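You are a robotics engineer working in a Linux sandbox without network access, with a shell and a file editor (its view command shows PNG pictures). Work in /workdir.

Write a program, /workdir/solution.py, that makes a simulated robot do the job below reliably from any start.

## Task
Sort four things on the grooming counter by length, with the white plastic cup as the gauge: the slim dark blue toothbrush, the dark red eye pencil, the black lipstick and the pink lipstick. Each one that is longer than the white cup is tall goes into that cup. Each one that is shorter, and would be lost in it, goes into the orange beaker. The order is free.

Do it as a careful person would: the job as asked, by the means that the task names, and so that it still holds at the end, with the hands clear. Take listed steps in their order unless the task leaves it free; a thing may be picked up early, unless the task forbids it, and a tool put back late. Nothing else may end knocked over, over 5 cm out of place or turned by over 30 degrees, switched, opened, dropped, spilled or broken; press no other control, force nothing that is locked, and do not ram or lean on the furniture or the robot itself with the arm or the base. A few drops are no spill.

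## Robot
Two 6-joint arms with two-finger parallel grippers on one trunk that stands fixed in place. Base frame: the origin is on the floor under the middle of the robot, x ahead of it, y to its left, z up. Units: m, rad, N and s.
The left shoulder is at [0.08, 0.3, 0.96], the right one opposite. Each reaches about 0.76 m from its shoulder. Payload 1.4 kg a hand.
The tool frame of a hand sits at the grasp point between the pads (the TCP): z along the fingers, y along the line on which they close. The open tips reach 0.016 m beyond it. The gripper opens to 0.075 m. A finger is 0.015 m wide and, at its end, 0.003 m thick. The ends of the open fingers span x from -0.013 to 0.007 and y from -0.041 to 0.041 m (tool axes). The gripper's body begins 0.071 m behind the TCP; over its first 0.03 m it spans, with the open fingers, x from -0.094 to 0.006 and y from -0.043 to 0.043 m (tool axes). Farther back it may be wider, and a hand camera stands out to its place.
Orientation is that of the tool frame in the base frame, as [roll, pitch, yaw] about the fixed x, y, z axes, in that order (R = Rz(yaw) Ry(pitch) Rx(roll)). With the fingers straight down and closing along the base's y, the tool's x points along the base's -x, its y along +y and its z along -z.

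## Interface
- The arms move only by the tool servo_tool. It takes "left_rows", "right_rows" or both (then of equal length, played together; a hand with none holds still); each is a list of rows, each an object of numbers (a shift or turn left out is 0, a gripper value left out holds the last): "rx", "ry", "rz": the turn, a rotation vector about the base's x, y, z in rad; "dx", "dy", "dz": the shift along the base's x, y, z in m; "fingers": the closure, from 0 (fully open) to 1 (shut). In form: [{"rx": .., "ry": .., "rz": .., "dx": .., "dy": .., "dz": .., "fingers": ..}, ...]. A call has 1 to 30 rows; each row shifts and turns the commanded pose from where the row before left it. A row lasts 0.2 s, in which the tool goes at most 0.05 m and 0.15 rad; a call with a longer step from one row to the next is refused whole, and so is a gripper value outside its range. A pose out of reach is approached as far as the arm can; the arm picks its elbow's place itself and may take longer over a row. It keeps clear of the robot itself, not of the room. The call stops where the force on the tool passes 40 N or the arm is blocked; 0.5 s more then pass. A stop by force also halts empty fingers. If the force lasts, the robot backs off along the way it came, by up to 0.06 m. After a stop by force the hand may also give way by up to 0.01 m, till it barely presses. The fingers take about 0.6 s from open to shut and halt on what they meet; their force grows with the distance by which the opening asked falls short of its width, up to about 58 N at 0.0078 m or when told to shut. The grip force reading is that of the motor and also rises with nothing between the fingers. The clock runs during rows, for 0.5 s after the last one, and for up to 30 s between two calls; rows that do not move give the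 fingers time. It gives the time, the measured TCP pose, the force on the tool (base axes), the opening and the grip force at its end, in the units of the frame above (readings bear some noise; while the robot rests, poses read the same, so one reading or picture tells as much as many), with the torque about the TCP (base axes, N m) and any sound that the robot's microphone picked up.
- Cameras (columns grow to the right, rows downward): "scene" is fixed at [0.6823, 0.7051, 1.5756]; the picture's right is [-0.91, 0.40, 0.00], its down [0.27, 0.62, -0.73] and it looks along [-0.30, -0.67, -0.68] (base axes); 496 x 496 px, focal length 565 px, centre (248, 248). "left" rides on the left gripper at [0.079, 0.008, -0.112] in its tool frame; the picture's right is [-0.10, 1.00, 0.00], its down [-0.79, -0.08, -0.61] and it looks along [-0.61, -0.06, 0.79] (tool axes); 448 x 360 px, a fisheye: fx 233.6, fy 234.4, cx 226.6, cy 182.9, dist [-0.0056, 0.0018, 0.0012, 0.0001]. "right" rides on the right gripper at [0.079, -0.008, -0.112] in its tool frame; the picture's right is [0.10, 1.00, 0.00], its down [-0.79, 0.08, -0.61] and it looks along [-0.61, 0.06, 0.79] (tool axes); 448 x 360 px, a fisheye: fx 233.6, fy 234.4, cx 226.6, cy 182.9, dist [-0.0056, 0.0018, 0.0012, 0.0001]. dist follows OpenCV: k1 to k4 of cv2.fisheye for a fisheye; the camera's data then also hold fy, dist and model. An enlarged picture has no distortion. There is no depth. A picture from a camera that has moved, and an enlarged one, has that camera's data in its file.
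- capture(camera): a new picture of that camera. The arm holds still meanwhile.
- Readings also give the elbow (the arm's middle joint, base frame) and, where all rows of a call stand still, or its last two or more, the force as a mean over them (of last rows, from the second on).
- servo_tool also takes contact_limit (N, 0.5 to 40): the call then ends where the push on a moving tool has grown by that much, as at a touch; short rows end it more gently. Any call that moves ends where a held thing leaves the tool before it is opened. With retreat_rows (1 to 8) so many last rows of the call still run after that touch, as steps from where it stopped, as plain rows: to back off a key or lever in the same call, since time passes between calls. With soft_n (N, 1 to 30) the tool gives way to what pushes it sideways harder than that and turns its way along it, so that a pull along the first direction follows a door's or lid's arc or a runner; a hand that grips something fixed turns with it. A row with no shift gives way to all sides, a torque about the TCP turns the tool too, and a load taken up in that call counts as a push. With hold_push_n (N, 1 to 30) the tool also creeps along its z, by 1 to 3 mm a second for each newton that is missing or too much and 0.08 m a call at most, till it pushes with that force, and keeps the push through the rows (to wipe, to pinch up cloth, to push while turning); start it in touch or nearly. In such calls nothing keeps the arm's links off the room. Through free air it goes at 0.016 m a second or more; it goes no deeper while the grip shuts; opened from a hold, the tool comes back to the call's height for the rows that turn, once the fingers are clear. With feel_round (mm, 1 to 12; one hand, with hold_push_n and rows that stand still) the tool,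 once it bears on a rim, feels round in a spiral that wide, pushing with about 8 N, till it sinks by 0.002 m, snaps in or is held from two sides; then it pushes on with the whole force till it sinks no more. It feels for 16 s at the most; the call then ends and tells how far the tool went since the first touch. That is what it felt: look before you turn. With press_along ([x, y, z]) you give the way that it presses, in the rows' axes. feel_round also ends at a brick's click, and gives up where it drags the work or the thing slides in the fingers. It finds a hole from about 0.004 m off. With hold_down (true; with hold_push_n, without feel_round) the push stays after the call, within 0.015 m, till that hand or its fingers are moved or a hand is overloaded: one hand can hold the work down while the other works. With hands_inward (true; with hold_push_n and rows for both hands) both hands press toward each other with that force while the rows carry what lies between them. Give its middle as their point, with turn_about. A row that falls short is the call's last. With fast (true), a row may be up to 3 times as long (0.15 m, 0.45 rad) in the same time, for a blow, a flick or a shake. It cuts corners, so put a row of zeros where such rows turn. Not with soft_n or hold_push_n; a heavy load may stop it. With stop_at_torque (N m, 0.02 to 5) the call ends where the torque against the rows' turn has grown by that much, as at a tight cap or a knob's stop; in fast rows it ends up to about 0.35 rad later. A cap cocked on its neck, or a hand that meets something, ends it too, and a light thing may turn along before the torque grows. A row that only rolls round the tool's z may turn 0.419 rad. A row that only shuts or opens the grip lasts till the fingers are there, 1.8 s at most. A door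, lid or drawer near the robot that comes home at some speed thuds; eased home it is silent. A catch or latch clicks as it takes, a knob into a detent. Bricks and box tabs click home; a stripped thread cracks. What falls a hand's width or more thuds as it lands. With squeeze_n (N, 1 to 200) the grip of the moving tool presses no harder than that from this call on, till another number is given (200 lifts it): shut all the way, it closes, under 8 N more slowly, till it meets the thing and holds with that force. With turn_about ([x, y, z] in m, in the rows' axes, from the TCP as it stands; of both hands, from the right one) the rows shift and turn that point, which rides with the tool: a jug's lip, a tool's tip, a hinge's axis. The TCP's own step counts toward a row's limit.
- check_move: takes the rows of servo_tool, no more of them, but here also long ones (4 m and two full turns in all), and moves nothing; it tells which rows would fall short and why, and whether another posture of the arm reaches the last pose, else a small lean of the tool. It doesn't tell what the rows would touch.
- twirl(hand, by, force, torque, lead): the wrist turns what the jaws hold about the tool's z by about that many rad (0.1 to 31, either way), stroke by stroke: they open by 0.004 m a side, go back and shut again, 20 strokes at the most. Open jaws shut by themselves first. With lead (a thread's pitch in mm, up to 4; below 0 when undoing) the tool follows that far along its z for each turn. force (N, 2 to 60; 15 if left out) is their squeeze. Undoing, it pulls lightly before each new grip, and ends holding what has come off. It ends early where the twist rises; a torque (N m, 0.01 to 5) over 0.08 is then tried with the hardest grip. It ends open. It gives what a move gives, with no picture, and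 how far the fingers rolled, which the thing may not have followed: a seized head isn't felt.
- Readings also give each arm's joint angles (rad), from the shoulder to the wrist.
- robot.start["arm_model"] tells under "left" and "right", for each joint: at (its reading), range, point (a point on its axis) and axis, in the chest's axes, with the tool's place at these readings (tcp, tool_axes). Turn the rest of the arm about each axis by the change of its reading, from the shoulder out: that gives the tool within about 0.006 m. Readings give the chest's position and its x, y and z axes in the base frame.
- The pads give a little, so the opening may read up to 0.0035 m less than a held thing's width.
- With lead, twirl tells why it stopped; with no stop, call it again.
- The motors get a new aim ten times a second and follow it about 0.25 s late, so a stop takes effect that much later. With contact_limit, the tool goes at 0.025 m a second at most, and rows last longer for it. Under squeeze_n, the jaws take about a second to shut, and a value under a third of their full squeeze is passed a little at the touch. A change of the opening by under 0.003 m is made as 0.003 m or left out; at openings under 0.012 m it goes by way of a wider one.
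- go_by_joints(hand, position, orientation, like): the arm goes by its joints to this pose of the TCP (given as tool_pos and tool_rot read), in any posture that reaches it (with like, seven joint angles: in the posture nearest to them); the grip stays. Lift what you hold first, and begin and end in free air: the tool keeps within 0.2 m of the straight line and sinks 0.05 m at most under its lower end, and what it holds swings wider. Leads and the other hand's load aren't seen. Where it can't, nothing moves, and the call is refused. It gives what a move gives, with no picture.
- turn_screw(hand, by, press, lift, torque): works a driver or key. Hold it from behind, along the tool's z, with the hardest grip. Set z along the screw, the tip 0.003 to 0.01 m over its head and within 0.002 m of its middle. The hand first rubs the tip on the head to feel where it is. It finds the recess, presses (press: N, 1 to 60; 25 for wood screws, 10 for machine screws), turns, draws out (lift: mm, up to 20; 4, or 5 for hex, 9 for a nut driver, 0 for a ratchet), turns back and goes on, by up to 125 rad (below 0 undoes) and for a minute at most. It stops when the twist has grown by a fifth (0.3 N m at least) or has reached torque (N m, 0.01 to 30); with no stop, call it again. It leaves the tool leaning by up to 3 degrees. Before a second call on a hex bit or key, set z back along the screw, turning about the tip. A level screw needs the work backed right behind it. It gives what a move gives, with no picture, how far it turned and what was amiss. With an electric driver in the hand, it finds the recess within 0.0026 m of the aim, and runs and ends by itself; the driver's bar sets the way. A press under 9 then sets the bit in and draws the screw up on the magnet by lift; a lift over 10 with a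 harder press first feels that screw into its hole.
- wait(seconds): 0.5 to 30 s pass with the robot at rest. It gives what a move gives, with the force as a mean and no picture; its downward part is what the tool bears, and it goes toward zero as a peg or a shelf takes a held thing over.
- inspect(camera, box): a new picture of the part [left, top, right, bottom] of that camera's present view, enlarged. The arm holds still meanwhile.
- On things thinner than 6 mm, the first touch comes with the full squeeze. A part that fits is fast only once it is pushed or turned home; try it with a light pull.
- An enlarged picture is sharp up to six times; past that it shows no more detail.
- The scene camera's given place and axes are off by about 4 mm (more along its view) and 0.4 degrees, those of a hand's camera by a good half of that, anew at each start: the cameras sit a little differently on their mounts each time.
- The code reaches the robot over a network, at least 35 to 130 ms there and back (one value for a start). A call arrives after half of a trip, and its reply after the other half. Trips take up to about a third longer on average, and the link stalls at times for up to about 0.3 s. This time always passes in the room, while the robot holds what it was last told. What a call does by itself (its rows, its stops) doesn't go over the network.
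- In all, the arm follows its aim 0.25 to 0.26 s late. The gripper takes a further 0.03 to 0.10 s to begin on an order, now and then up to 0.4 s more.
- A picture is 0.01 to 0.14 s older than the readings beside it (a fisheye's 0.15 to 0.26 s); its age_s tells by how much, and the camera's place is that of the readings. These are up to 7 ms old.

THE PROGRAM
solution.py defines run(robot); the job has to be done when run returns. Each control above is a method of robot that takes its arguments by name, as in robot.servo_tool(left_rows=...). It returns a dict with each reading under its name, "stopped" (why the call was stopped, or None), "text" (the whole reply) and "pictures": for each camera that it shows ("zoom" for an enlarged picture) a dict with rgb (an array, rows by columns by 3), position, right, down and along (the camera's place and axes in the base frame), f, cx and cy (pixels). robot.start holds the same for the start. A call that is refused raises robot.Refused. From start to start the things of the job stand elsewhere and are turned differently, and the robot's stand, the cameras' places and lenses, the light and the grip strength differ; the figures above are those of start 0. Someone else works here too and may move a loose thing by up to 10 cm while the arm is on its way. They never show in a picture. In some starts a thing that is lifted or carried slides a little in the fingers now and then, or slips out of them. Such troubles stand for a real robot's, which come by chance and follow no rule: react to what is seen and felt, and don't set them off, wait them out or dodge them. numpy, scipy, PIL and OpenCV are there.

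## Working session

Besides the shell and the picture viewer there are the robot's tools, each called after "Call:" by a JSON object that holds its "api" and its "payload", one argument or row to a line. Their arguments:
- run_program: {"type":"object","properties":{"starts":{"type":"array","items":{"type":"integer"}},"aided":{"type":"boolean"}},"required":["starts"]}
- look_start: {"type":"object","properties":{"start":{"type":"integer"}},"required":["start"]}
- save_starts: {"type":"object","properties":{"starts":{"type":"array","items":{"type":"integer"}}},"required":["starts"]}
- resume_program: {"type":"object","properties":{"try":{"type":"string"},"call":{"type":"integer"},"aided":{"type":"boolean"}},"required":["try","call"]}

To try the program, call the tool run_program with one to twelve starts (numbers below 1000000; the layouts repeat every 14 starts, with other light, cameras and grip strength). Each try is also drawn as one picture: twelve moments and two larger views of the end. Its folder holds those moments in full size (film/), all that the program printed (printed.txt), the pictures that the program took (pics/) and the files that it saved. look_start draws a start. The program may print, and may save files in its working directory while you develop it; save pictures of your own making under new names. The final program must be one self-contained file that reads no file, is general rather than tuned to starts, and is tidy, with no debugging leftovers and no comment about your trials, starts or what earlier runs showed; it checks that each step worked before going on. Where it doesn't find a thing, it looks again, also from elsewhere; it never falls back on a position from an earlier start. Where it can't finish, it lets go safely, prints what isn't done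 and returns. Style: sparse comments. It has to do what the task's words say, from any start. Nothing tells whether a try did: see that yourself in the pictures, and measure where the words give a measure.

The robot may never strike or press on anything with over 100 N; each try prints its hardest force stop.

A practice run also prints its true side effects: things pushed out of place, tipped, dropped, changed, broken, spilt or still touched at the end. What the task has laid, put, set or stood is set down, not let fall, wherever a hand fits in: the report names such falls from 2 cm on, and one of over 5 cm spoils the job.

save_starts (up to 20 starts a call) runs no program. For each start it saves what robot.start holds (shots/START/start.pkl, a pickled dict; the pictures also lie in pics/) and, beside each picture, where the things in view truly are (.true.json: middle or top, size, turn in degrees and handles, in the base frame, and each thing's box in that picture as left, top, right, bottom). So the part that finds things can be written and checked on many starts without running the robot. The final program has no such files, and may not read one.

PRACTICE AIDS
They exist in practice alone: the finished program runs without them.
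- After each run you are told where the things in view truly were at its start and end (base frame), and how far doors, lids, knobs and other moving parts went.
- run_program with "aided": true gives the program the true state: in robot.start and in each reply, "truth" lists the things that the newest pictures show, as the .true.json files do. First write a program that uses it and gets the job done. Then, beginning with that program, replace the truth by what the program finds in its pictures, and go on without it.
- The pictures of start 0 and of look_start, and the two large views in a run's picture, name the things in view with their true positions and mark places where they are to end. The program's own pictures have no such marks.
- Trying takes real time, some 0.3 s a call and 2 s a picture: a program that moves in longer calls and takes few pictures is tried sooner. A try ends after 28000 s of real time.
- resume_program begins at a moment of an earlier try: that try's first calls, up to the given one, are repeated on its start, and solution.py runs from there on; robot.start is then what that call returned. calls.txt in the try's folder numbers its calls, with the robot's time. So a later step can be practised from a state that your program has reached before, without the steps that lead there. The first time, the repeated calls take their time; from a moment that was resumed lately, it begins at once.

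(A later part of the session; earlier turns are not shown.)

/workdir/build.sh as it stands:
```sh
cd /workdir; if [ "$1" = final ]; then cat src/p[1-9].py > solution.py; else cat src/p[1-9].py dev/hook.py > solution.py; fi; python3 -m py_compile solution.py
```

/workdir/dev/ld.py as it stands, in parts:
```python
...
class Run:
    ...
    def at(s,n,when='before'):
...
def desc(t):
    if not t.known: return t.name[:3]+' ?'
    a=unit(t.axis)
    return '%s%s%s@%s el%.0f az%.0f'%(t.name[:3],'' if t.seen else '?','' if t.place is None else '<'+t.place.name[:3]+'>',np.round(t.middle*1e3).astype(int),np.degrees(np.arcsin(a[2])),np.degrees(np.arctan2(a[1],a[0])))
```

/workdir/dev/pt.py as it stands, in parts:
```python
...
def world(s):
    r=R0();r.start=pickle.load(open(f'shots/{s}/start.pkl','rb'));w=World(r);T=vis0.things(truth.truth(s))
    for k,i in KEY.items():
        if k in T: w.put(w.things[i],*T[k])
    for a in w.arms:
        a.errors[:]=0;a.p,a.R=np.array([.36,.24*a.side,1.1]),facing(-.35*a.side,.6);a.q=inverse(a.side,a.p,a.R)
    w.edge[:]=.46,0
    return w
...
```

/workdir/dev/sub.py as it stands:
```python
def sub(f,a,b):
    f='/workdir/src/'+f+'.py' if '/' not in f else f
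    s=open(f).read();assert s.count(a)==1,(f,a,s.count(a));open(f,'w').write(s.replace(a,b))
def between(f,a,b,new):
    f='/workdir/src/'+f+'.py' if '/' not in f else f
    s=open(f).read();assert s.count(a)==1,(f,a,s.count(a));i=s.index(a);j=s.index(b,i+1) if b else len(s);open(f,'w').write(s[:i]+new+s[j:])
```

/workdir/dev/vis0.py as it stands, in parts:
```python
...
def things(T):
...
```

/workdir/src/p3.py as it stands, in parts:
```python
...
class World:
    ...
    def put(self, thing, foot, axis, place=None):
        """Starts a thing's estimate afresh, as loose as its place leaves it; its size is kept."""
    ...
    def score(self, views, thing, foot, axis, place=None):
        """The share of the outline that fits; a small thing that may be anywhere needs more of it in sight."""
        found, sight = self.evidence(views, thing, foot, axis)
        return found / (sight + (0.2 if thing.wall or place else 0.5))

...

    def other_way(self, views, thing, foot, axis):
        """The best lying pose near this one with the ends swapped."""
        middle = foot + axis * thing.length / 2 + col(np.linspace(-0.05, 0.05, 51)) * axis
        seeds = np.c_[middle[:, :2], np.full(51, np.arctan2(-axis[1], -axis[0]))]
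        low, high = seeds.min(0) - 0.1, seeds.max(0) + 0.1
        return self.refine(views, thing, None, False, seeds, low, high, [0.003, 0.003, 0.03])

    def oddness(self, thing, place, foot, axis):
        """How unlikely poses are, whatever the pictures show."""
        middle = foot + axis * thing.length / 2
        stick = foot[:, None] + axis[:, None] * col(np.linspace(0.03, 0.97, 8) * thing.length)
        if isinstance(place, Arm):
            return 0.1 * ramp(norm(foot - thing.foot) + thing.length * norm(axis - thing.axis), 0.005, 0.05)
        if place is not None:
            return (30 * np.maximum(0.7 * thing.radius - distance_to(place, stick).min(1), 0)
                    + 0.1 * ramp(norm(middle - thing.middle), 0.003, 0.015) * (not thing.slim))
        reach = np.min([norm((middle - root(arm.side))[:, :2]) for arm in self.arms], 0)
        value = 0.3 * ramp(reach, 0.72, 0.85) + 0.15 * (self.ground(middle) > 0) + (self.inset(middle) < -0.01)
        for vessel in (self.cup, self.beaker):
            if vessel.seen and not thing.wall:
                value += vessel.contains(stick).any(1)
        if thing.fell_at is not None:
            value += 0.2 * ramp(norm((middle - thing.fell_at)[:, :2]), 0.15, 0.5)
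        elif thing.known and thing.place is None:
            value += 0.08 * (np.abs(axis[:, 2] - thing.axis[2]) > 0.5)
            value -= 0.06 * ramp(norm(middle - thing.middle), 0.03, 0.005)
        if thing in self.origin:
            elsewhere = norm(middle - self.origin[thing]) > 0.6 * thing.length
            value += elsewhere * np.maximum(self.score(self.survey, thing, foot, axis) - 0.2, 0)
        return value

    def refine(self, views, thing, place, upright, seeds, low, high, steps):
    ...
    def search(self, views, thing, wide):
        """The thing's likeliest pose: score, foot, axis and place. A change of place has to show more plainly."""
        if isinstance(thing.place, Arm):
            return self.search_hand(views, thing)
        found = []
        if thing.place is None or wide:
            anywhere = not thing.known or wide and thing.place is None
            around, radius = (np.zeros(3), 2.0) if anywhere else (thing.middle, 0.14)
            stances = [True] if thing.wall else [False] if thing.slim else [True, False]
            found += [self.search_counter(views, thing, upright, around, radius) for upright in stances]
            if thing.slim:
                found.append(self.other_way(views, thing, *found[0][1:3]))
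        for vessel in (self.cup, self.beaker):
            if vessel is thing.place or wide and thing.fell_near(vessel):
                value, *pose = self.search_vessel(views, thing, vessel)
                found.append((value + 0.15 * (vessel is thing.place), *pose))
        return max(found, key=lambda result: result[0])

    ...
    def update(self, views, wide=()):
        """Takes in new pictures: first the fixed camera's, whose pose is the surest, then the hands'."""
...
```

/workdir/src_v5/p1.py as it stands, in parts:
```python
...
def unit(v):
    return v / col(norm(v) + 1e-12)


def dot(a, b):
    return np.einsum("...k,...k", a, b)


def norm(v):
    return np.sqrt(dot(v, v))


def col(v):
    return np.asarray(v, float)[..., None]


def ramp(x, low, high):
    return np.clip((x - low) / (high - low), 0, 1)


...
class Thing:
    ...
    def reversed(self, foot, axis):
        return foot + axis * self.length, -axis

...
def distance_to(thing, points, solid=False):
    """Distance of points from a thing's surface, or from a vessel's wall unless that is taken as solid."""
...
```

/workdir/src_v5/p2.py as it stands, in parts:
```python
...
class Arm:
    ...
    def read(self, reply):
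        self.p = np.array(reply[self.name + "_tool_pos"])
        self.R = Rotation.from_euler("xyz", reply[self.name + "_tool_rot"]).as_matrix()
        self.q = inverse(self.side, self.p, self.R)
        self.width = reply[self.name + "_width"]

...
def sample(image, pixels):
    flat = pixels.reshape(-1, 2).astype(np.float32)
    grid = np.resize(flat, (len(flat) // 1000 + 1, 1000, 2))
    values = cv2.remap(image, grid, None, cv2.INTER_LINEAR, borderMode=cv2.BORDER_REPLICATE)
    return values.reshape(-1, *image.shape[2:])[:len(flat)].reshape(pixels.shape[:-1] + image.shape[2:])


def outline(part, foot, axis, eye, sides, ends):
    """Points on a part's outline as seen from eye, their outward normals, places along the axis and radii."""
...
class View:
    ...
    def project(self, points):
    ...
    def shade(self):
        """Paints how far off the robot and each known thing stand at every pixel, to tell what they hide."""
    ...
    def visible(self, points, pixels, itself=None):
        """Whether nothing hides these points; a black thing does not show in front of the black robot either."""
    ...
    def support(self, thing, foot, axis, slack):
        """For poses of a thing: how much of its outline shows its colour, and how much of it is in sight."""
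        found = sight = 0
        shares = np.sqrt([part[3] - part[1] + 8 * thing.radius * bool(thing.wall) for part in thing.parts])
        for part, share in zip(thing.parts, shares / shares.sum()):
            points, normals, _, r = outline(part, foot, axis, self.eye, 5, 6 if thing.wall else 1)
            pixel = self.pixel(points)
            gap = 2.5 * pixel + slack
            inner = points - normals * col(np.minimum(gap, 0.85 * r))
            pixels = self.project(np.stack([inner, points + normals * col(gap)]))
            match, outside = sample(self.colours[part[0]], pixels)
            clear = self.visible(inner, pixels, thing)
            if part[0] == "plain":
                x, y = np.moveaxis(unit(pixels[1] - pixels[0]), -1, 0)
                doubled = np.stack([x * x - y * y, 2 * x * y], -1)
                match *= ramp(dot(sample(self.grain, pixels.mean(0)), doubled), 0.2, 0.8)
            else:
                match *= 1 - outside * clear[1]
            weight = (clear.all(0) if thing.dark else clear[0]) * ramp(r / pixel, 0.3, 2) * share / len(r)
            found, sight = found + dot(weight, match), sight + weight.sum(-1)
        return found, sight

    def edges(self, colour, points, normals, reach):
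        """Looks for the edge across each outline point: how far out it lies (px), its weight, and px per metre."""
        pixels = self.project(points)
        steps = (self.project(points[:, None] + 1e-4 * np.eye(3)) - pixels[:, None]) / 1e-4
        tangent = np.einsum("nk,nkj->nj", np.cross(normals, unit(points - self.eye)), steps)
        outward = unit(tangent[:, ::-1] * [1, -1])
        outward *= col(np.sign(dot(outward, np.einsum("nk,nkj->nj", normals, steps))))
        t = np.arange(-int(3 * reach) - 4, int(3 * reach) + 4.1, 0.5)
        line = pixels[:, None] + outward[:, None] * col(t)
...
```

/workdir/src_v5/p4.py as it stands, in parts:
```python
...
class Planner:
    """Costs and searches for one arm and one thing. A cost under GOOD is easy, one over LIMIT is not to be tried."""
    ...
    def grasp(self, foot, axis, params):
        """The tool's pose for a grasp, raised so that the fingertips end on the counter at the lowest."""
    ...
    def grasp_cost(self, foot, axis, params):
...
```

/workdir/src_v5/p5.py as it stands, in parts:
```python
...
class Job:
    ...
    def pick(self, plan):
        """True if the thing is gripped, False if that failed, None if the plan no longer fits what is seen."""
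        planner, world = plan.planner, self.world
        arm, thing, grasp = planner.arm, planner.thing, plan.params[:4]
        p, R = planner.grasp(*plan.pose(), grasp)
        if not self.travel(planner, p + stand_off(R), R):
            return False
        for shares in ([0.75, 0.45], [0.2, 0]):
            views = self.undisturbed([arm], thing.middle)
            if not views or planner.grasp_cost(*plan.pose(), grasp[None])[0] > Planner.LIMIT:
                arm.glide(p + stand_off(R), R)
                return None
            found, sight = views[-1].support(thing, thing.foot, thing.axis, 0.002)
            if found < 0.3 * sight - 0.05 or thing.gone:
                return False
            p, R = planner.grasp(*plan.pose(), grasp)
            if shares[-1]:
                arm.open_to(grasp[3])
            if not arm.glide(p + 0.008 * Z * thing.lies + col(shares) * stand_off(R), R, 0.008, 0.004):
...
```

View /tmp/a.jpg

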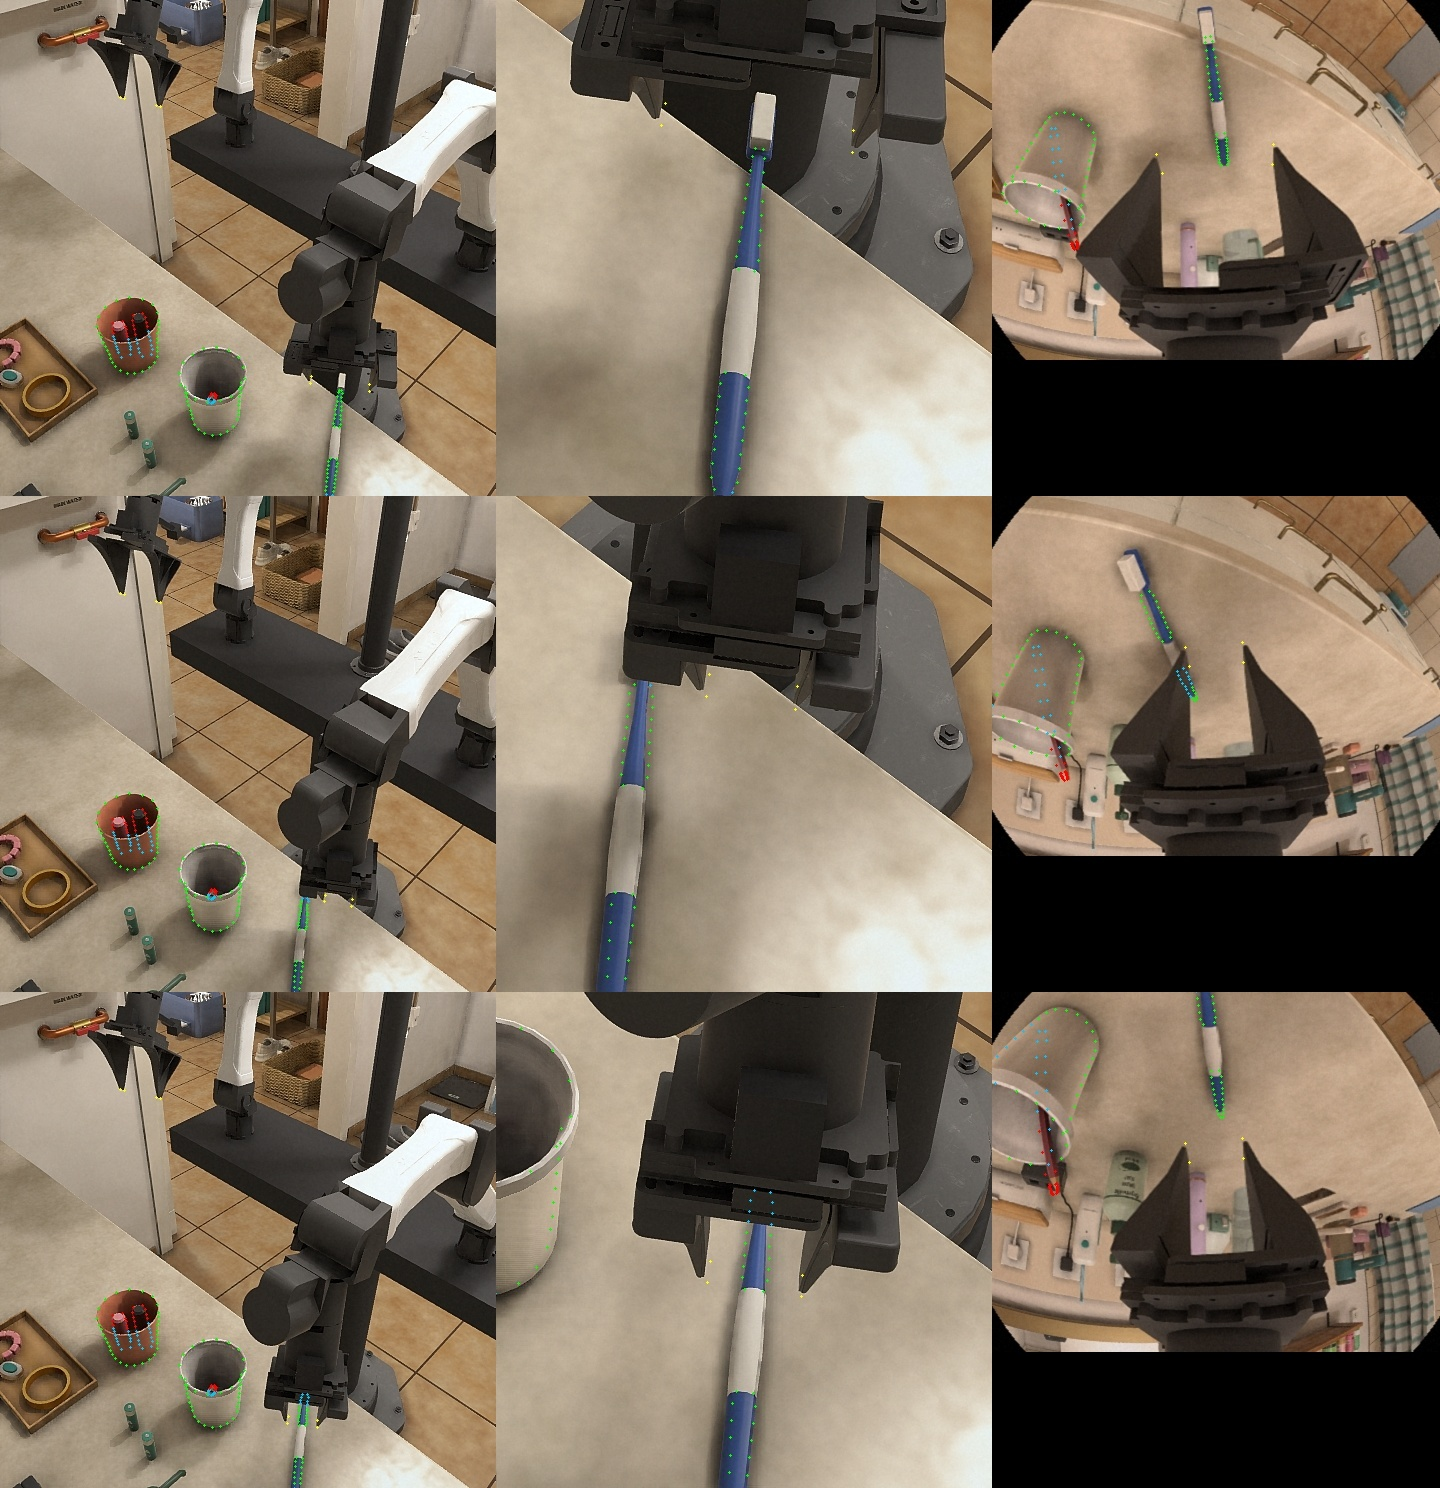

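```bash
cd /workdir; export OMP_NUM_THREADS=1 OPENBLAS_NUM_THREADS=1; cat > dev/way.py <<'E'
import sys,os
exec(open('/workdir/dev/ld.py').read())
def over(v,t,foot,axis):
    s=foot-col(np.linspace(0.006,0.038,8))*axis
    side=unit(np.cross(axis,foot-v.eye))
    pts=s[:,None]+col(np.linspace(-1.3,1.3,7)*t.radius)*side
    px=v.project(pts)
    return (sample(v.colours[t.parts[0][0]],px)*v.visible(pts,px,t)).max(1).mean()
names=[n.split('/')[-2] for n in sorted(glob.glob('/workdir/runs/0[01][0-9]_*/states.pkl'))]
names=[n for n in names if int(n[:3]) in (10,16)]
for name in names:
    r=Run(name); w=r.w; t=w.items[3]; out=[]; last=None
    for n in range(1,len(r.S)+1):
        d=r.S[n-1]['after']; k,se,pl,f=d['things'][5]
        if not(k and se and pl is None): continue
        if not (n==1 or any(x['after']['things'][5][2] for x in r.S[n:n+2]) or 'toothbrush' in r.S[n-1]['wide'] or name.endswith('204') and n>19): continue
        V=r.at(n,'after')
        for v in V: v.shade()
        keep=t.known; org=w.origin; w.origin={}; t.known=False
        a=w.score(V,t,t.foot,t.axis); val,foot,axis,_=w.other_way(V,t,t.foot,t.axis); val2,foot2,axis2,_=w.other_way(V,t,foot,axis)
        t.known=keep; w.origin=org
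        out.append('%d: %+.2f [%s|%s]'%(n,val2-val,' '.join('%.0f'%(10*over(v,t,foot2,axis2)) for v in V),' '.join('%.0f'%(10*over(v,t,foot,axis)) for v in V)))
    print(name,'  '.join(out),flush=True)
E
python dev/way.py
```

```text
010_start14 1: +0.05 [0 0 0|3 0 0]  26: +0.04 [0 0 0|0 0 0]  27: +0.06 [0 0 0|0 0 0]  29: +0.10 [0 0 0 0|3 9 1 0]  30: +0.12 [0 0 0|0 7 3]  31: +0.14 [0 0 0|0 0 3]
010_start16 1: +0.07 [0 0 0|6 1 0]  26: +0.12 [0 0 0|4 8 0]  27: +0.12 [0 0 0|4 7 0]  29: +0.09 [0 0 0 0|0 0 1 0]  30: +0.06 [0 0 0|0 0 1]  31: +0.04 [0 0 0|0 0 1]
010_start17 1: +0.07 [0 0 0|0 0 0]  22: +0.04 [0 0 0|0 0 2]  23: +0.05 [0 0 0|0 0 2]
010_start18 1: +0.01 [0 0 0|0 0 0]  24: +0.04 [0 0 1|0 7 0]  25: +0.04 [0 0 1|0 8 0]  27: +0.10 [0 0 0 0|1 7 0 1]  28: +0.09 [0 0 0|1 9 3]  29: +0.07 [0 0 0|0 1 2]
010_start20 1: +0.06 [0 0 0|1 1 0]  20: +0.12 [0 0 0|1 9 3]  21: +0.12 [0 0 0|1 10 3]  23: +0.10 [0 0 0 0|2 10 2 0]  24: +0.08 [0 0 0|1 10 6]  25: +0.09 [0 0 0|1 10 5]
010_start22 1: +0.04 [0 0 0|5 1 0]  22: +0.05 [0 0 0|0 0 9]  23: +0.06 [0 0 0|0 0 9]  25: +0.09 [0 0 0 0|7 10 8 0]  26: +0.09 [0 0 0|6 8 8]  27: +0.10 [0 0 0|2 4 8]
010_start25 1: +0.05 [0 0 0|4 1 0]  20: +0.07 [0 0 0|5 9 1]  21: +0.08 [0 0 1|4 10 1]  23: +0.09 [0 0 0 0|1 8 0 2]  24: +0.08 [0 0 0|0 6 1]  25: +0.08 [0 0 0|0 6 0]
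010_start27 1: +0.11 [0 0 0|3 2 0]  22: +0.09 [0 0 0|2 3 3]  23: +0.04 [0 0 0|0 0 4]  26: +0.11 [0 0 0 0|2 2 6 0]  27: +0.08 [0 0 0|0 1 4]  28: +0.09 [0 0 0|1 3 8]
016_start200 1: +0.04 [0 0 0|5 1 0]  24: +0.11 [0 0 0|0 0 0]  25: +0.10 [0 0 0|0 0 0]  27: +0.11 [0 0 0 0|9 9 3 0]  28: +0.07 [0 0 0|7 9 9]  29: +0.07 [0 0 0|7 9 10]
016_start201 1: +0.05 [0 0 0|2 0 0]  22: +0.05 [0 0 2|0 0 0]  23: +0.03 [0 0 1|0 0 0]  25: +0.08 [0 0 0 0|1 7 3 0]  26: +0.08 [0 0 0|1 5 3]  27: +0.07 [0 0 0|1 5 5]
016_start202 1: +0.05 [0 0 0|2 1 0]  23: +0.07 [0 0 0|0 0 0]  24: +0.06 [0 0 0|0 0 0]  26: +0.10 [0 0 0 0|2 8 0 0]  27: +0.10 [0 0 0|2 4 4]  28: +0.07 [0 0 0|0 0 2]
016_start203 1: +0.12 [0 0 0|2 5 0]  23: +0.05 [0 0 0|0 6 1]  24: +0.09 [0 0 0|0 6 1]
016_start204 1: +0.03 [0 0 0|3 1 0]  20: +0.07 [0 0 0|0 1 0]  21: -0.03 [0 0 8|0 0 0]  22: -0.05 [0 0 0|0 0 0]  23: -0.06 [0 0 0|0 0 0]
016_start205 1: +0.07 [0 0 0|1 3 0]  22: +0.10 [0 0 0|0 6 1]  23: +0.07 [0 0 0|0 8 3]
016_start206 1: +0.05 [0 0 0|1 0 0]  27: +0.11 [0 0 0|1 10 1]  28: +0.11 [0 0 0|1 10 1]  30: +0.09 [0 0 0 0|7 10 3 0]  31: +0.08 [0 0 0|6 9 9]  32: +0.07 [0 0 0|6 9 9]
016_start207 1: +0.03 [0 0 0|0 0 0]  22: +0.06 [0 0 0|0 8 0]  23: +0.06 [0 0 0|0 8 0]  25: +0.09 [0 0 0 0|2 9 0 1]  26: +0.09 [0 0 0|2 9 6]  27: +0.06 [0 0 0|0 0 6]
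016_start208 1: +0.05 [0 0 0|5 1 0]  24: +0.03 [0 0 0|1 7 0]  25: +0.06 [0 0 0|1 8 0]  27: +0.07 [0 0 0 0|8 9 3 0]  28: +0.11 [0 0 0|7 10 10]  29: +0.09 [0 0 0|7 10 10]
016_start209 1: +0.09 [0 0 0|1 2 0]  25: +0.11 [0 0 0|8 9 10]  26: +0.10 [0 0 0|8 9 10]
016_start210 1: +0.06 [0 0 0|2 1 0]  24: +0.09 [0 0 0|0 6 0]  25: +0.09 [0 0 0|0 6 0]  27: +0.11 [0 0 0 0|2 10 3 0]  28: +0.07 [0 0 0|0 0 9]  29: +0.09 [0 0 0|0 0 9]
016_start211 1: +0.04 [0 0 0|0 1 0]  20: +0.10 [0 0 0|0 10 2]  21: +0.09 [0 0 0|0 8 3]
```

```bash
cd /workdir; export OMP_NUM_THREADS=1 OPENBLAS_NUM_THREADS=1; cat > /tmp/p.py <<'E'
exec(open('/workdir/dev/sub.py').read())
sub('p2','''            found, sight = found + dot(weight, match), sight + weight.sum(-1)
        return found, sight
''','''            found, sight = found + dot(weight, match), sight + weight.sum(-1)
        return found - (0.4 * self.overrun(thing, foot, axis) if thing.slim else 0), sight

    def overrun(self, thing, foot, axis):
        """How much of the thing's colour runs on past its foot, as when a pose has it the wrong way round."""
        beyond = foot[..., None, :] - axis[..., None, :] * col(np.linspace(0.007, 0.038, 5))
        sideways = unit(np.cross(axis, foot - self.eye))[..., None, :] * col(np.linspace(-1.2, 1.2, 5) * thing.radius)
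        points = beyond[..., None, :] + sideways[..., None, :, :]
        pixels = self.project(points)
        return (sample(self.colours[thing.parts[0][0]], pixels) * self.visible(points, pixels, thing)).max(-1).mean(-1)
''')
sub('p3','''            value += 0.08 * (np.abs(axis[:, 2] - thing.axis[2]) > 0.5)
            value -= 0.06 * ramp(norm(middle - thing.middle), 0.03, 0.005)
''','''            value += 0.08 * (np.abs(axis[:, 2] - thing.axis[2]) > 0.5) + 0.03 * thing.slim * (axis @ thing.axis < 0)
            away = distance_to(thing, middle) if thing.slim else norm(middle - thing.middle)
            value -= 0.06 * ramp(away, 0.03, 0.005)
''')
sub('p3','''    def oddness(self''','''    def check_ends(self, views, thing):
        """Turns a lying slim thing round in the model if these views plainly show it so; False if they did."""
        if thing.slim and thing.lies:
            foot, axis = self.other_way(views, thing, thing.foot, thing.axis)[1:3]
            if self.score(views, thing, foot, axis) > self.score(views, thing, thing.foot, thing.axis) + 0.05:
                self.put(thing, foot, axis)
                return False
        return True

    def oddness(self''')
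E
python /tmp/p.py; cat > dev/way.py <<'E'
import sys,os
exec(open('/workdir/dev/ld.py').read())
names=[n.split('/')[-2] for n in sorted(glob.glob('/workdir/runs/0[01][0-9]_*/states.pkl'))]
names=[n for n in names if int(n[:3]) in eval(sys.argv[1])]
for name in names:
    r=Run(name); w=r.w; out=[]
    for i in (4,5):
      t=w.things[i]; out.append(t.name[:3])
      for n in range(1,len(r.S)+1):
        d=r.S[n-1]['after']; k,se,pl,f=d['things'][i]
        if not(k and se and pl is None): continue
        if not (n==1 or any(x['after']['things'][i][2] for x in r.S[n:n+2]) or t.name in r.S[n-1]['wide'] or name.endswith('204') and n>19): continue
        V=r.at(n,'after')
        for v in V: v.shade()
        a=w.score(V,t,t.foot,t.axis); val,foot,axis,_=w.other_way(V,t,t.foot,t.axis)
        out.append('%d:%+.0f'%(n,100*(a-w.score(V,t,foot,axis))))
    print(name[4:],' '.join(out),flush=True)
E
python dev/way.py '(10,9)' > /tmp/w1 & python dev/way.py '(16,)' > /tmp/w2; wait; cat /tmp/w1 /tmp/w2
```

```text
start15 eye 1:-5 14:-7 15:-6 too 1:+4 20:+18 21:+18 23:+23 24:+26 25:+23
start19 eye 1:+7 16:+5 17:-6 too 1:+11 22:+10 23:+13 25:+24 26:+13 27:+15
start21 eye 1:+7 14:-2 15:+1 too 1:+16 20:+9 21:+6
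start23 eye 1:+3 16:+5 17:-2 18:-2 too 1:+11 23:+11 24:+8
start24 eye 1:+1 14:+6 15:+9 too 1:+2 20:+10 21:+10 23:+25 24:+33 25:+18
start26 eye 1:+9 14:+11 15:+10 17:+5 18:-1 19:-0 too 1:+7 24:+5 25:+2 27:+29 28:+30 29:+29
start14 eye 1:+4 14:+5 15:+5 17:+4 20:+6 21:+5 too 1:+6 26:+3 27:+1 29:+25 30:+15 31:+17
start16 eye 1:+4 16:+6 17:+6 19:+7 20:+8 21:+9 too 1:+13 26:+11 27:+12 29:+9 30:+10 31:+9
start17 eye 1:+5 16:+2 17:+2 too 1:+8 22:+8 23:+6
start18 eye 1:+1 14:-5 15:+1 17:+0 18:+5 19:-6 too 1:+0 24:+9 25:+8 27:+16 28:+18 29:+6
start20 eye 1:+8 14:+6 15:+6 too 1:+5 20:+19 21:+17 23:+22 24:+22 25:+27
start22 eye 1:+6 14:+8 15:+6 too 1:+5 22:+13 23:+18 25:+34 26:+30 27:+25
start25 eye 1:+3 14:+7 15:+7 too 1:+8 20:+23 21:+23 23:-9 24:+3 25:+3
start27 eye 1:+5 14:-8 15:-2 too 1:+14 22:+7 23:-0 26:+17 27:+10 28:+12
start200 eye 1:+5 14:+3 15:+2 17:+3 18:+1 19:+0 too 1:+10 24:+7 25:+4 27:+28 28:+28 29:+26
start201 eye 1:+9 14:+9 15:+7 too 1:+6 22:+3 23:-3 25:+12 26:+15 27:+16
start202 eye 1:+5 16:+10 17:+10 18:+6 too 1:+4 23:+6 24:+5 26:+19 27:+19 28:+10
start203 eye 1:+5 16:+8 17:+5 18:+4 too 1:+18 23:+10 24:+9
start204 eye 1:+8 14:+3 15:+2 too 1:+5 20:+9 21:-19 22:-8 23:-11
start205 eye 1:+3 16:+2 17:+3 too 1:+10 22:+17 23:+16
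start206 eye 1:+7 16:+7 17:+13 18:+9 20:+11 21:+5 22:-1 too 1:+4 27:+15 28:+14 30:+27 31:+24 32:+12
start207 eye 1:+7 16:+5 17:+5 too 1:+2 22:+13 23:+12 25:+20 26:+25 27:+13
start208 eye 1:+8 14:+2 15:+2 17:+6 18:+6 19:+3 too 1:+12 24:+9 25:+10 27:+20 28:+16 29:+17
start209 eye 1:+5 16:+5 17:+9 18:+8 too 1:+11 25:+30 26:+32
start210 eye 1:+7 16:+8 17:+7 too 1:+5 24:+8 25:+9 27:+20 28:+15 29:+15
start211 eye 1:+5 14:+4 15:+4 too 1:+4 20:+18 21:+17
```

```bash
cd /workdir; export OMP_NUM_THREADS=1 OPENBLAS_NUM_THREADS=1; cat > /tmp/t.py <<'E'
exec(open('/workdir/dev/ld.py').read())
def draw(v,t,poses,half=60,z=4):
    c=v.project(t.middle); im=v.rgb[:,:,::-1].copy()
    im=cv2.resize(im,None,fx=2,fy=2,interpolation=cv2.INTER_CUBIC)
    for (f,a),colr in zip(poses,((0,255,0),(0,0,255))):
        for part in t.parts:
            for p in v.project(outline(part,f,a,v.eye,6,2)[0]):
                if abs(p).max()<2000: cv2.circle(im,tuple(int(round(2*x+.5)) for x in p),1,colr,-1)
    im=cv2.copyMakeBorder(im,300,300,300,300,0); x,y=np.clip((2*c+300).astype(int),200,np.array(im.shape[1::-1])-200)
    return im[y-200:y+200,x-200:x+200]
rows=[]
for name,n,i in (('010_start25',23,5),('009_start15',14,4),('010_start27',14,4),('010_start18',19,4)):
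    r=Run(name); w=r.w; t=w.things[i]; V=r.at(n,'after')
    for v in V: v.shade()
    val,foot,axis,_=w.other_way(V,t,t.foot,t.axis); val2,f2,a2,_=w.other_way(V,t,foot,axis)
    print(name,desc(t),[ (np.round(v.support(t,t.foot,t.axis,.002),2),round(float(v.overrun(t,t.foot,t.axis)),2)) for v in V],w.score(V,t,t.foot,t.axis),w.score(V,t,foot,axis),w.score(V,t,f2,a2))
    ims=[draw(v,t,[(t.foot,t.axis)]) for v in V]; ims+= [0*ims[0]]*(4-len(ims)); rows.append(np.hstack(ims))
cv2.imwrite('/tmp/a.jpg',np.vstack(rows))
E
python /tmp/t.py
```

```text
010_start25 too@[ 518 -126  866] el0 az135 [(array([0.94, 0.99]), 0.0), (array([0.94, 1.  ]), 0.0), (array([0.28, 0.84]), 0.0), (array([0.  , 0.95]), 0.0)] 0.5053339817459668 0.5919549749257186 0.7083823669893269
009_start15 eye@[462 -65 854] el0 az90 [(array([0.72, 0.97]), 0.19), (array([0.63, 1.  ]), 0.2), (array([0.69, 0.8 ]), 0.0)] 0.6232636837385992 0.6922939950523419 0.6687962731145505
010_start27 eye@[ 498 -120  854] el0 az82 [(array([0.57, 0.6 ]), 0.0), (array([0.59, 0.66]), 0.0), (array([0.6, 0.8]), 0.0)] 0.6900051602696796 0.7727043012613908 0.7680768685146033
010_start18 eye@[481 -11 860] el-0 az-86 [(array([0., 0.]), 0.0), (array([0., 0.]), 0.0), (array([0.75, 1.  ]), 0.0)] 0.49905183738961517 0.5580665547731525 0.6223094352229895
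```

View /tmp/a.jpg

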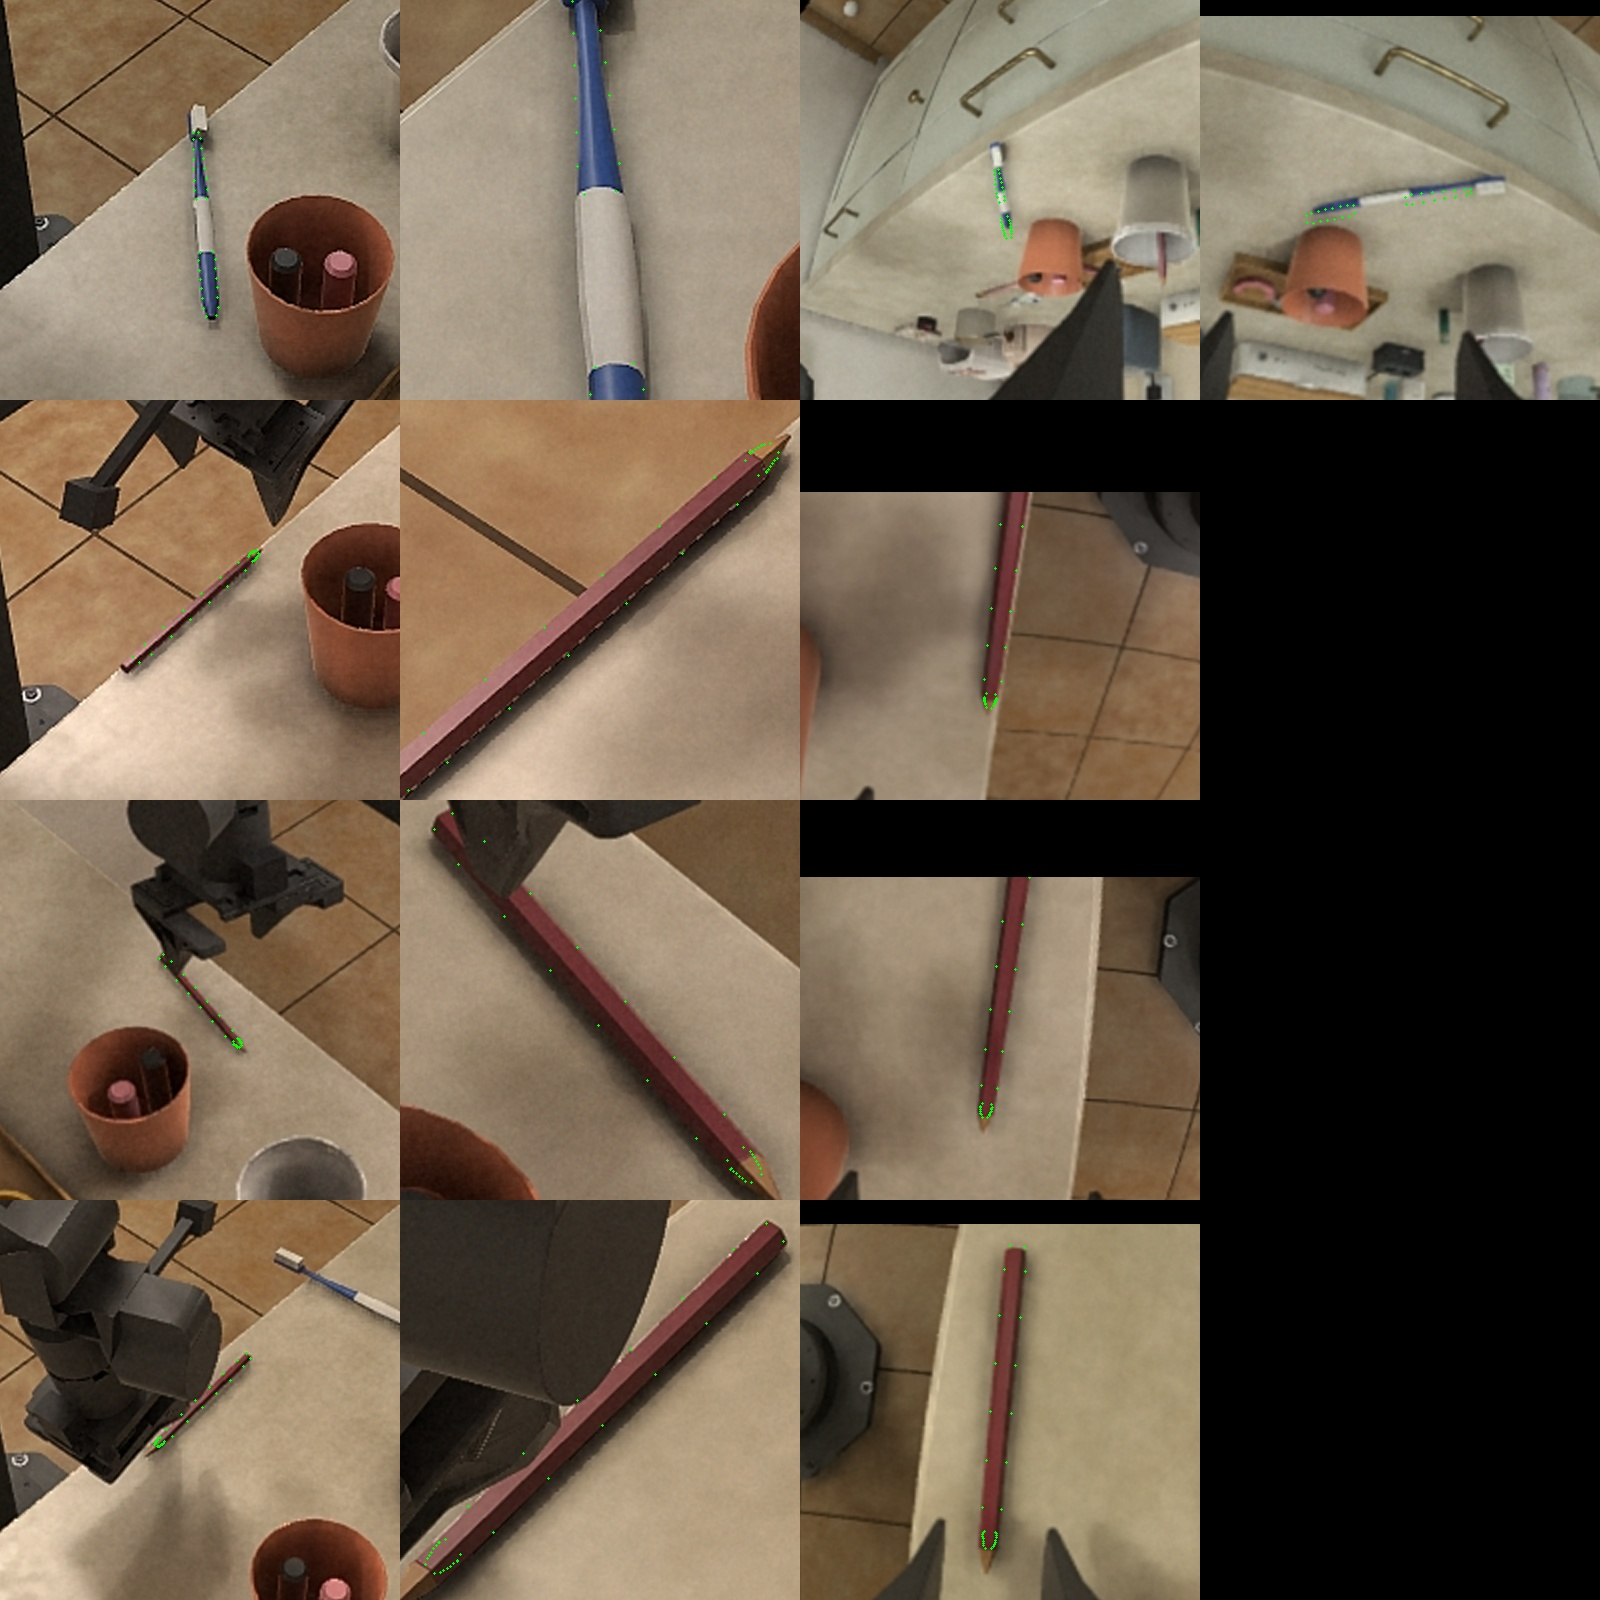

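```bash
cd /workdir; export OMP_NUM_THREADS=1 OPENBLAS_NUM_THREADS=1; cat > /tmp/p.py <<'E'
exec(open('/workdir/dev/sub.py').read())
between('p3','    def other_way(self','    def oddness(self','''    def search_line(self, views, thing, foot, axis):
        """The best lying pose along this one's line."""
        middle = foot + axis * thing.length / 2 + col(np.linspace(-0.05, 0.05, 51)) * axis
        seeds = np.c_[middle[:, :2], np.full(51, np.arctan2(axis[1], axis[0]))]
        low, high = seeds.min(0) - 0.1, seeds.max(0) + 0.1
        return self.refine(views, thing, None, False, seeds, low, high, [0.003, 0.003, 0.03])

    def confirm_ends(self, views, thing):
        """False, with the model put right, if these views plainly show a slim thing lying the other way round."""
        if thing.slim and thing.lies:
            pose = thing.foot, thing.axis
            same, other = (self.search_line(views, thing, *way) for way in (pose, thing.reversed(*pose)))
            if other[0] > same[0] + 0.015:
                self.put(thing, *other[1:])
                return False
        return True

''')
sub('p3','found.append(self.other_way(views, thing, *found[0][1:3]))','found.append(self.search_line(views, thing, *thing.reversed(*found[0][1:3])))')
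sub('p5','''            if not views or planner.grasp_cost(*plan.pose(), grasp[None])[0] > Planner.LIMIT:
''','''            as_planned = views and world.confirm_ends(views, thing)
            if not as_planned or planner.grasp_cost(*plan.pose(), grasp[None])[0] > Planner.LIMIT:
''')
E
python /tmp/p.py; cat > dev/way.py <<'E'
import sys,os
exec(open('/workdir/dev/ld.py').read())
names=[n.split('/')[-2] for n in sorted(glob.glob('/workdir/runs/0[01][0-9]_*/states.pkl'))]
names=[n for n in names if int(n[:3]) in eval(sys.argv[1])]
for name in names:
    r=Run(name); w=r.w; out=[]
    for i in (4,5):
      t=w.things[i]; out.append(t.name[:3])
      for n in range(1,len(r.S)+1):
        d=r.S[n-1]['after']; k,se,pl,f=d['things'][i]
        if not(k and se and pl is None): continue
        if not (n==1 or any(x['after']['things'][i][2] for x in r.S[n:n+2]) or t.name in r.S[n-1]['wide'] or name.endswith('204') and n>19): continue
        V=r.at(n,'after')
        for v in V: v.shade()
        pose=t.foot,t.axis
        a,b=(w.search_line(V,t,*way)[0] for way in (pose,t.reversed(*pose)))
        out.append('%d:%+.0f'%(n,100*(a-b)-3))
    print(name[4:],' '.join(out),flush=True)
E
python dev/way.py '(10,9)' > /tmp/w1 & python dev/way.py '(16,)' > /tmp/w2; wait; cat /tmp/w1 /tmp/w2
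```

```text
start15 eye 1:+3 14:-2 15:+0 too 1:+5 20:+20 21:+19 23:+26 24:+29 25:+27
start19 eye 1:+7 16:+6 17:+2 too 1:+14 22:+14 23:+15 25:+12 26:+13 27:+16
start21 eye 1:+9 14:+11 15:+13 too 1:+16 20:+10 21:+7
start23 eye 1:+7 16:+3 17:+0 18:-2 too 1:+11 23:+11 24:+9
start24 eye 1:+6 14:+8 15:+11 too 1:+6 20:+13 21:+13 23:+24 24:+34 25:+19
start26 eye 1:+10 14:+17 15:+17 17:+6 18:+0 19:+1 too 1:+8 24:+7 25:+6 27:+26 28:+32 29:+31
start14 eye 1:+4 14:+6 15:+7 17:+5 20:+7 21:+6 too 1:+7 26:+4 27:+6 29:+20 30:+15 31:+17
start16 eye 1:+4 16:+8 17:+8 19:+8 20:+10 21:+11 too 1:+13 26:+16 27:+17 29:+10 30:+10 31:+9
start17 eye 1:+6 16:+7 17:+5 too 1:+8 22:+9 23:+10
start18 eye 1:+3 14:+2 15:+6 17:-1 18:+7 19:+6 too 1:+2 24:+10 25:+9 27:+17 28:+18 29:+8
start20 eye 1:+9 14:+9 15:+9 too 1:+8 20:+21 21:+19 23:+24 24:+22 25:+28
start22 eye 1:+7 14:+9 15:+7 too 1:+9 22:+15 23:+18 25:+25 26:+32 27:+26
start25 eye 1:+6 14:+11 15:+11 too 1:+8 20:+23 21:+22 23:+12 24:+9 25:+9
start27 eye 1:+7 14:-0 15:+4 too 1:+16 22:+11 23:+5 26:+18 27:+11 28:+14
start200 eye 1:+5 14:+5 15:+3 17:+4 18:+1 19:+2 too 1:+12 24:+11 25:+10 27:+28 28:+29 29:+29
start201 eye 1:+9 14:+11 15:+10 too 1:+8 22:+5 23:+4 25:+13 26:+16 27:+16
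start202 eye 1:+6 16:+9 17:+12 18:+10 too 1:+6 23:+7 24:+7 26:+20 27:+19 28:+10
start203 eye 1:+6 16:+10 17:+12 18:+12 too 1:+18 23:+12 24:+11
start204 eye 1:+8 14:+6 15:+5 too 1:+7 20:+9 21:-13 22:-5 23:-6
start205 eye 1:+7 16:+13 17:+10 too 1:+11 22:+18 23:+16
start206 eye 1:+8 16:+8 17:+14 18:+10 20:+11 21:+6 22:+5 too 1:+6 27:+16 28:+16 30:+28 31:+26 32:+17
start207 eye 1:+8 16:+7 17:+6 too 1:+3 22:+16 23:+16 25:+20 26:+26 27:+14
start208 eye 1:+8 14:+9 15:+9 17:+8 18:+12 19:+8 too 1:+12 24:+16 25:+19 27:+21 28:+16 29:+18
start209 eye 1:+5 16:+4 17:+9 18:+9 too 1:+12 25:+31 26:+33
start210 eye 1:+8 16:+11 17:+10 too 1:+9 24:+9 25:+9 27:+22 28:+16 29:+18
start211 eye 1:+7 14:+9 15:+8 too 1:+6 20:+19 21:+18
```

```bash
cd /workdir; export OMP_NUM_THREADS=1 OPENBLAS_NUM_THREADS=1; cat > /tmp/t.py <<'E'
exec(open('/workdir/dev/ld.py').read())
r=Run('016_start204'); w=r.w
for k in range(4):
    V=r.at(21); t=time.time(); w.update(V,r.wide); print(desc(w.items[3]),'%.1f'%(time.time()-t))
for name in ('010_start18','016_start207','016_start204','011_start110'):
  r=Run(name); w=r.w; w.survey,w.origin=[],{}
  for k in range(2):
    V=r.at(1); t=time.time(); w.update(V,r.wide); print(name,[desc(x) for x in w.items[2:]],'%.1f'%(time.time()-t))
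E
python /tmp/t.py; sh build.sh; rm -rf src_v6; cp -r src src_v6
```

```text
too@[548 314 855] el-0 az-145 2.0
too@[548 314 855] el-0 az-145 1.8
too@[548 314 855] el-0 az-145 1.8
too@[548 314 855] el-0 az-145 2.0
010_start18 ['eye@[ 510 -166  854] el-0 az-174', 'too@[503 174 855] el0 az-174'] 5.7
010_start18 ['eye@[ 511 -166  854] el-0 az-174', 'too@[503 174 855] el0 az-174'] 5.4
016_start207 ['eye@[ 523 -149  854] el0 az141', 'too@[511 282 855] el0 az169'] 6.2
016_start207 ['eye@[ 523 -149  854] el0 az141', 'too@[512 282 855] el0 az169'] 5.3
016_start204 ['eye@[516 -70 854] el-0 az18', 'too@[509 344 855] el0 az-147'] 5.8
016_start204 ['eye@[515 -71 854] el-0 az18', 'too@[508 344 855] el0 az-147'] 5.7
011_start110 ['eye@[ 478 -120  854] el-0 az90', 'too@[518 243 855] el0 az156'] 4.5
011_start110 ['eye@[ 478 -120  854] el0 az90', 'too@[518 242 855] el0 az156'] 5.1
```

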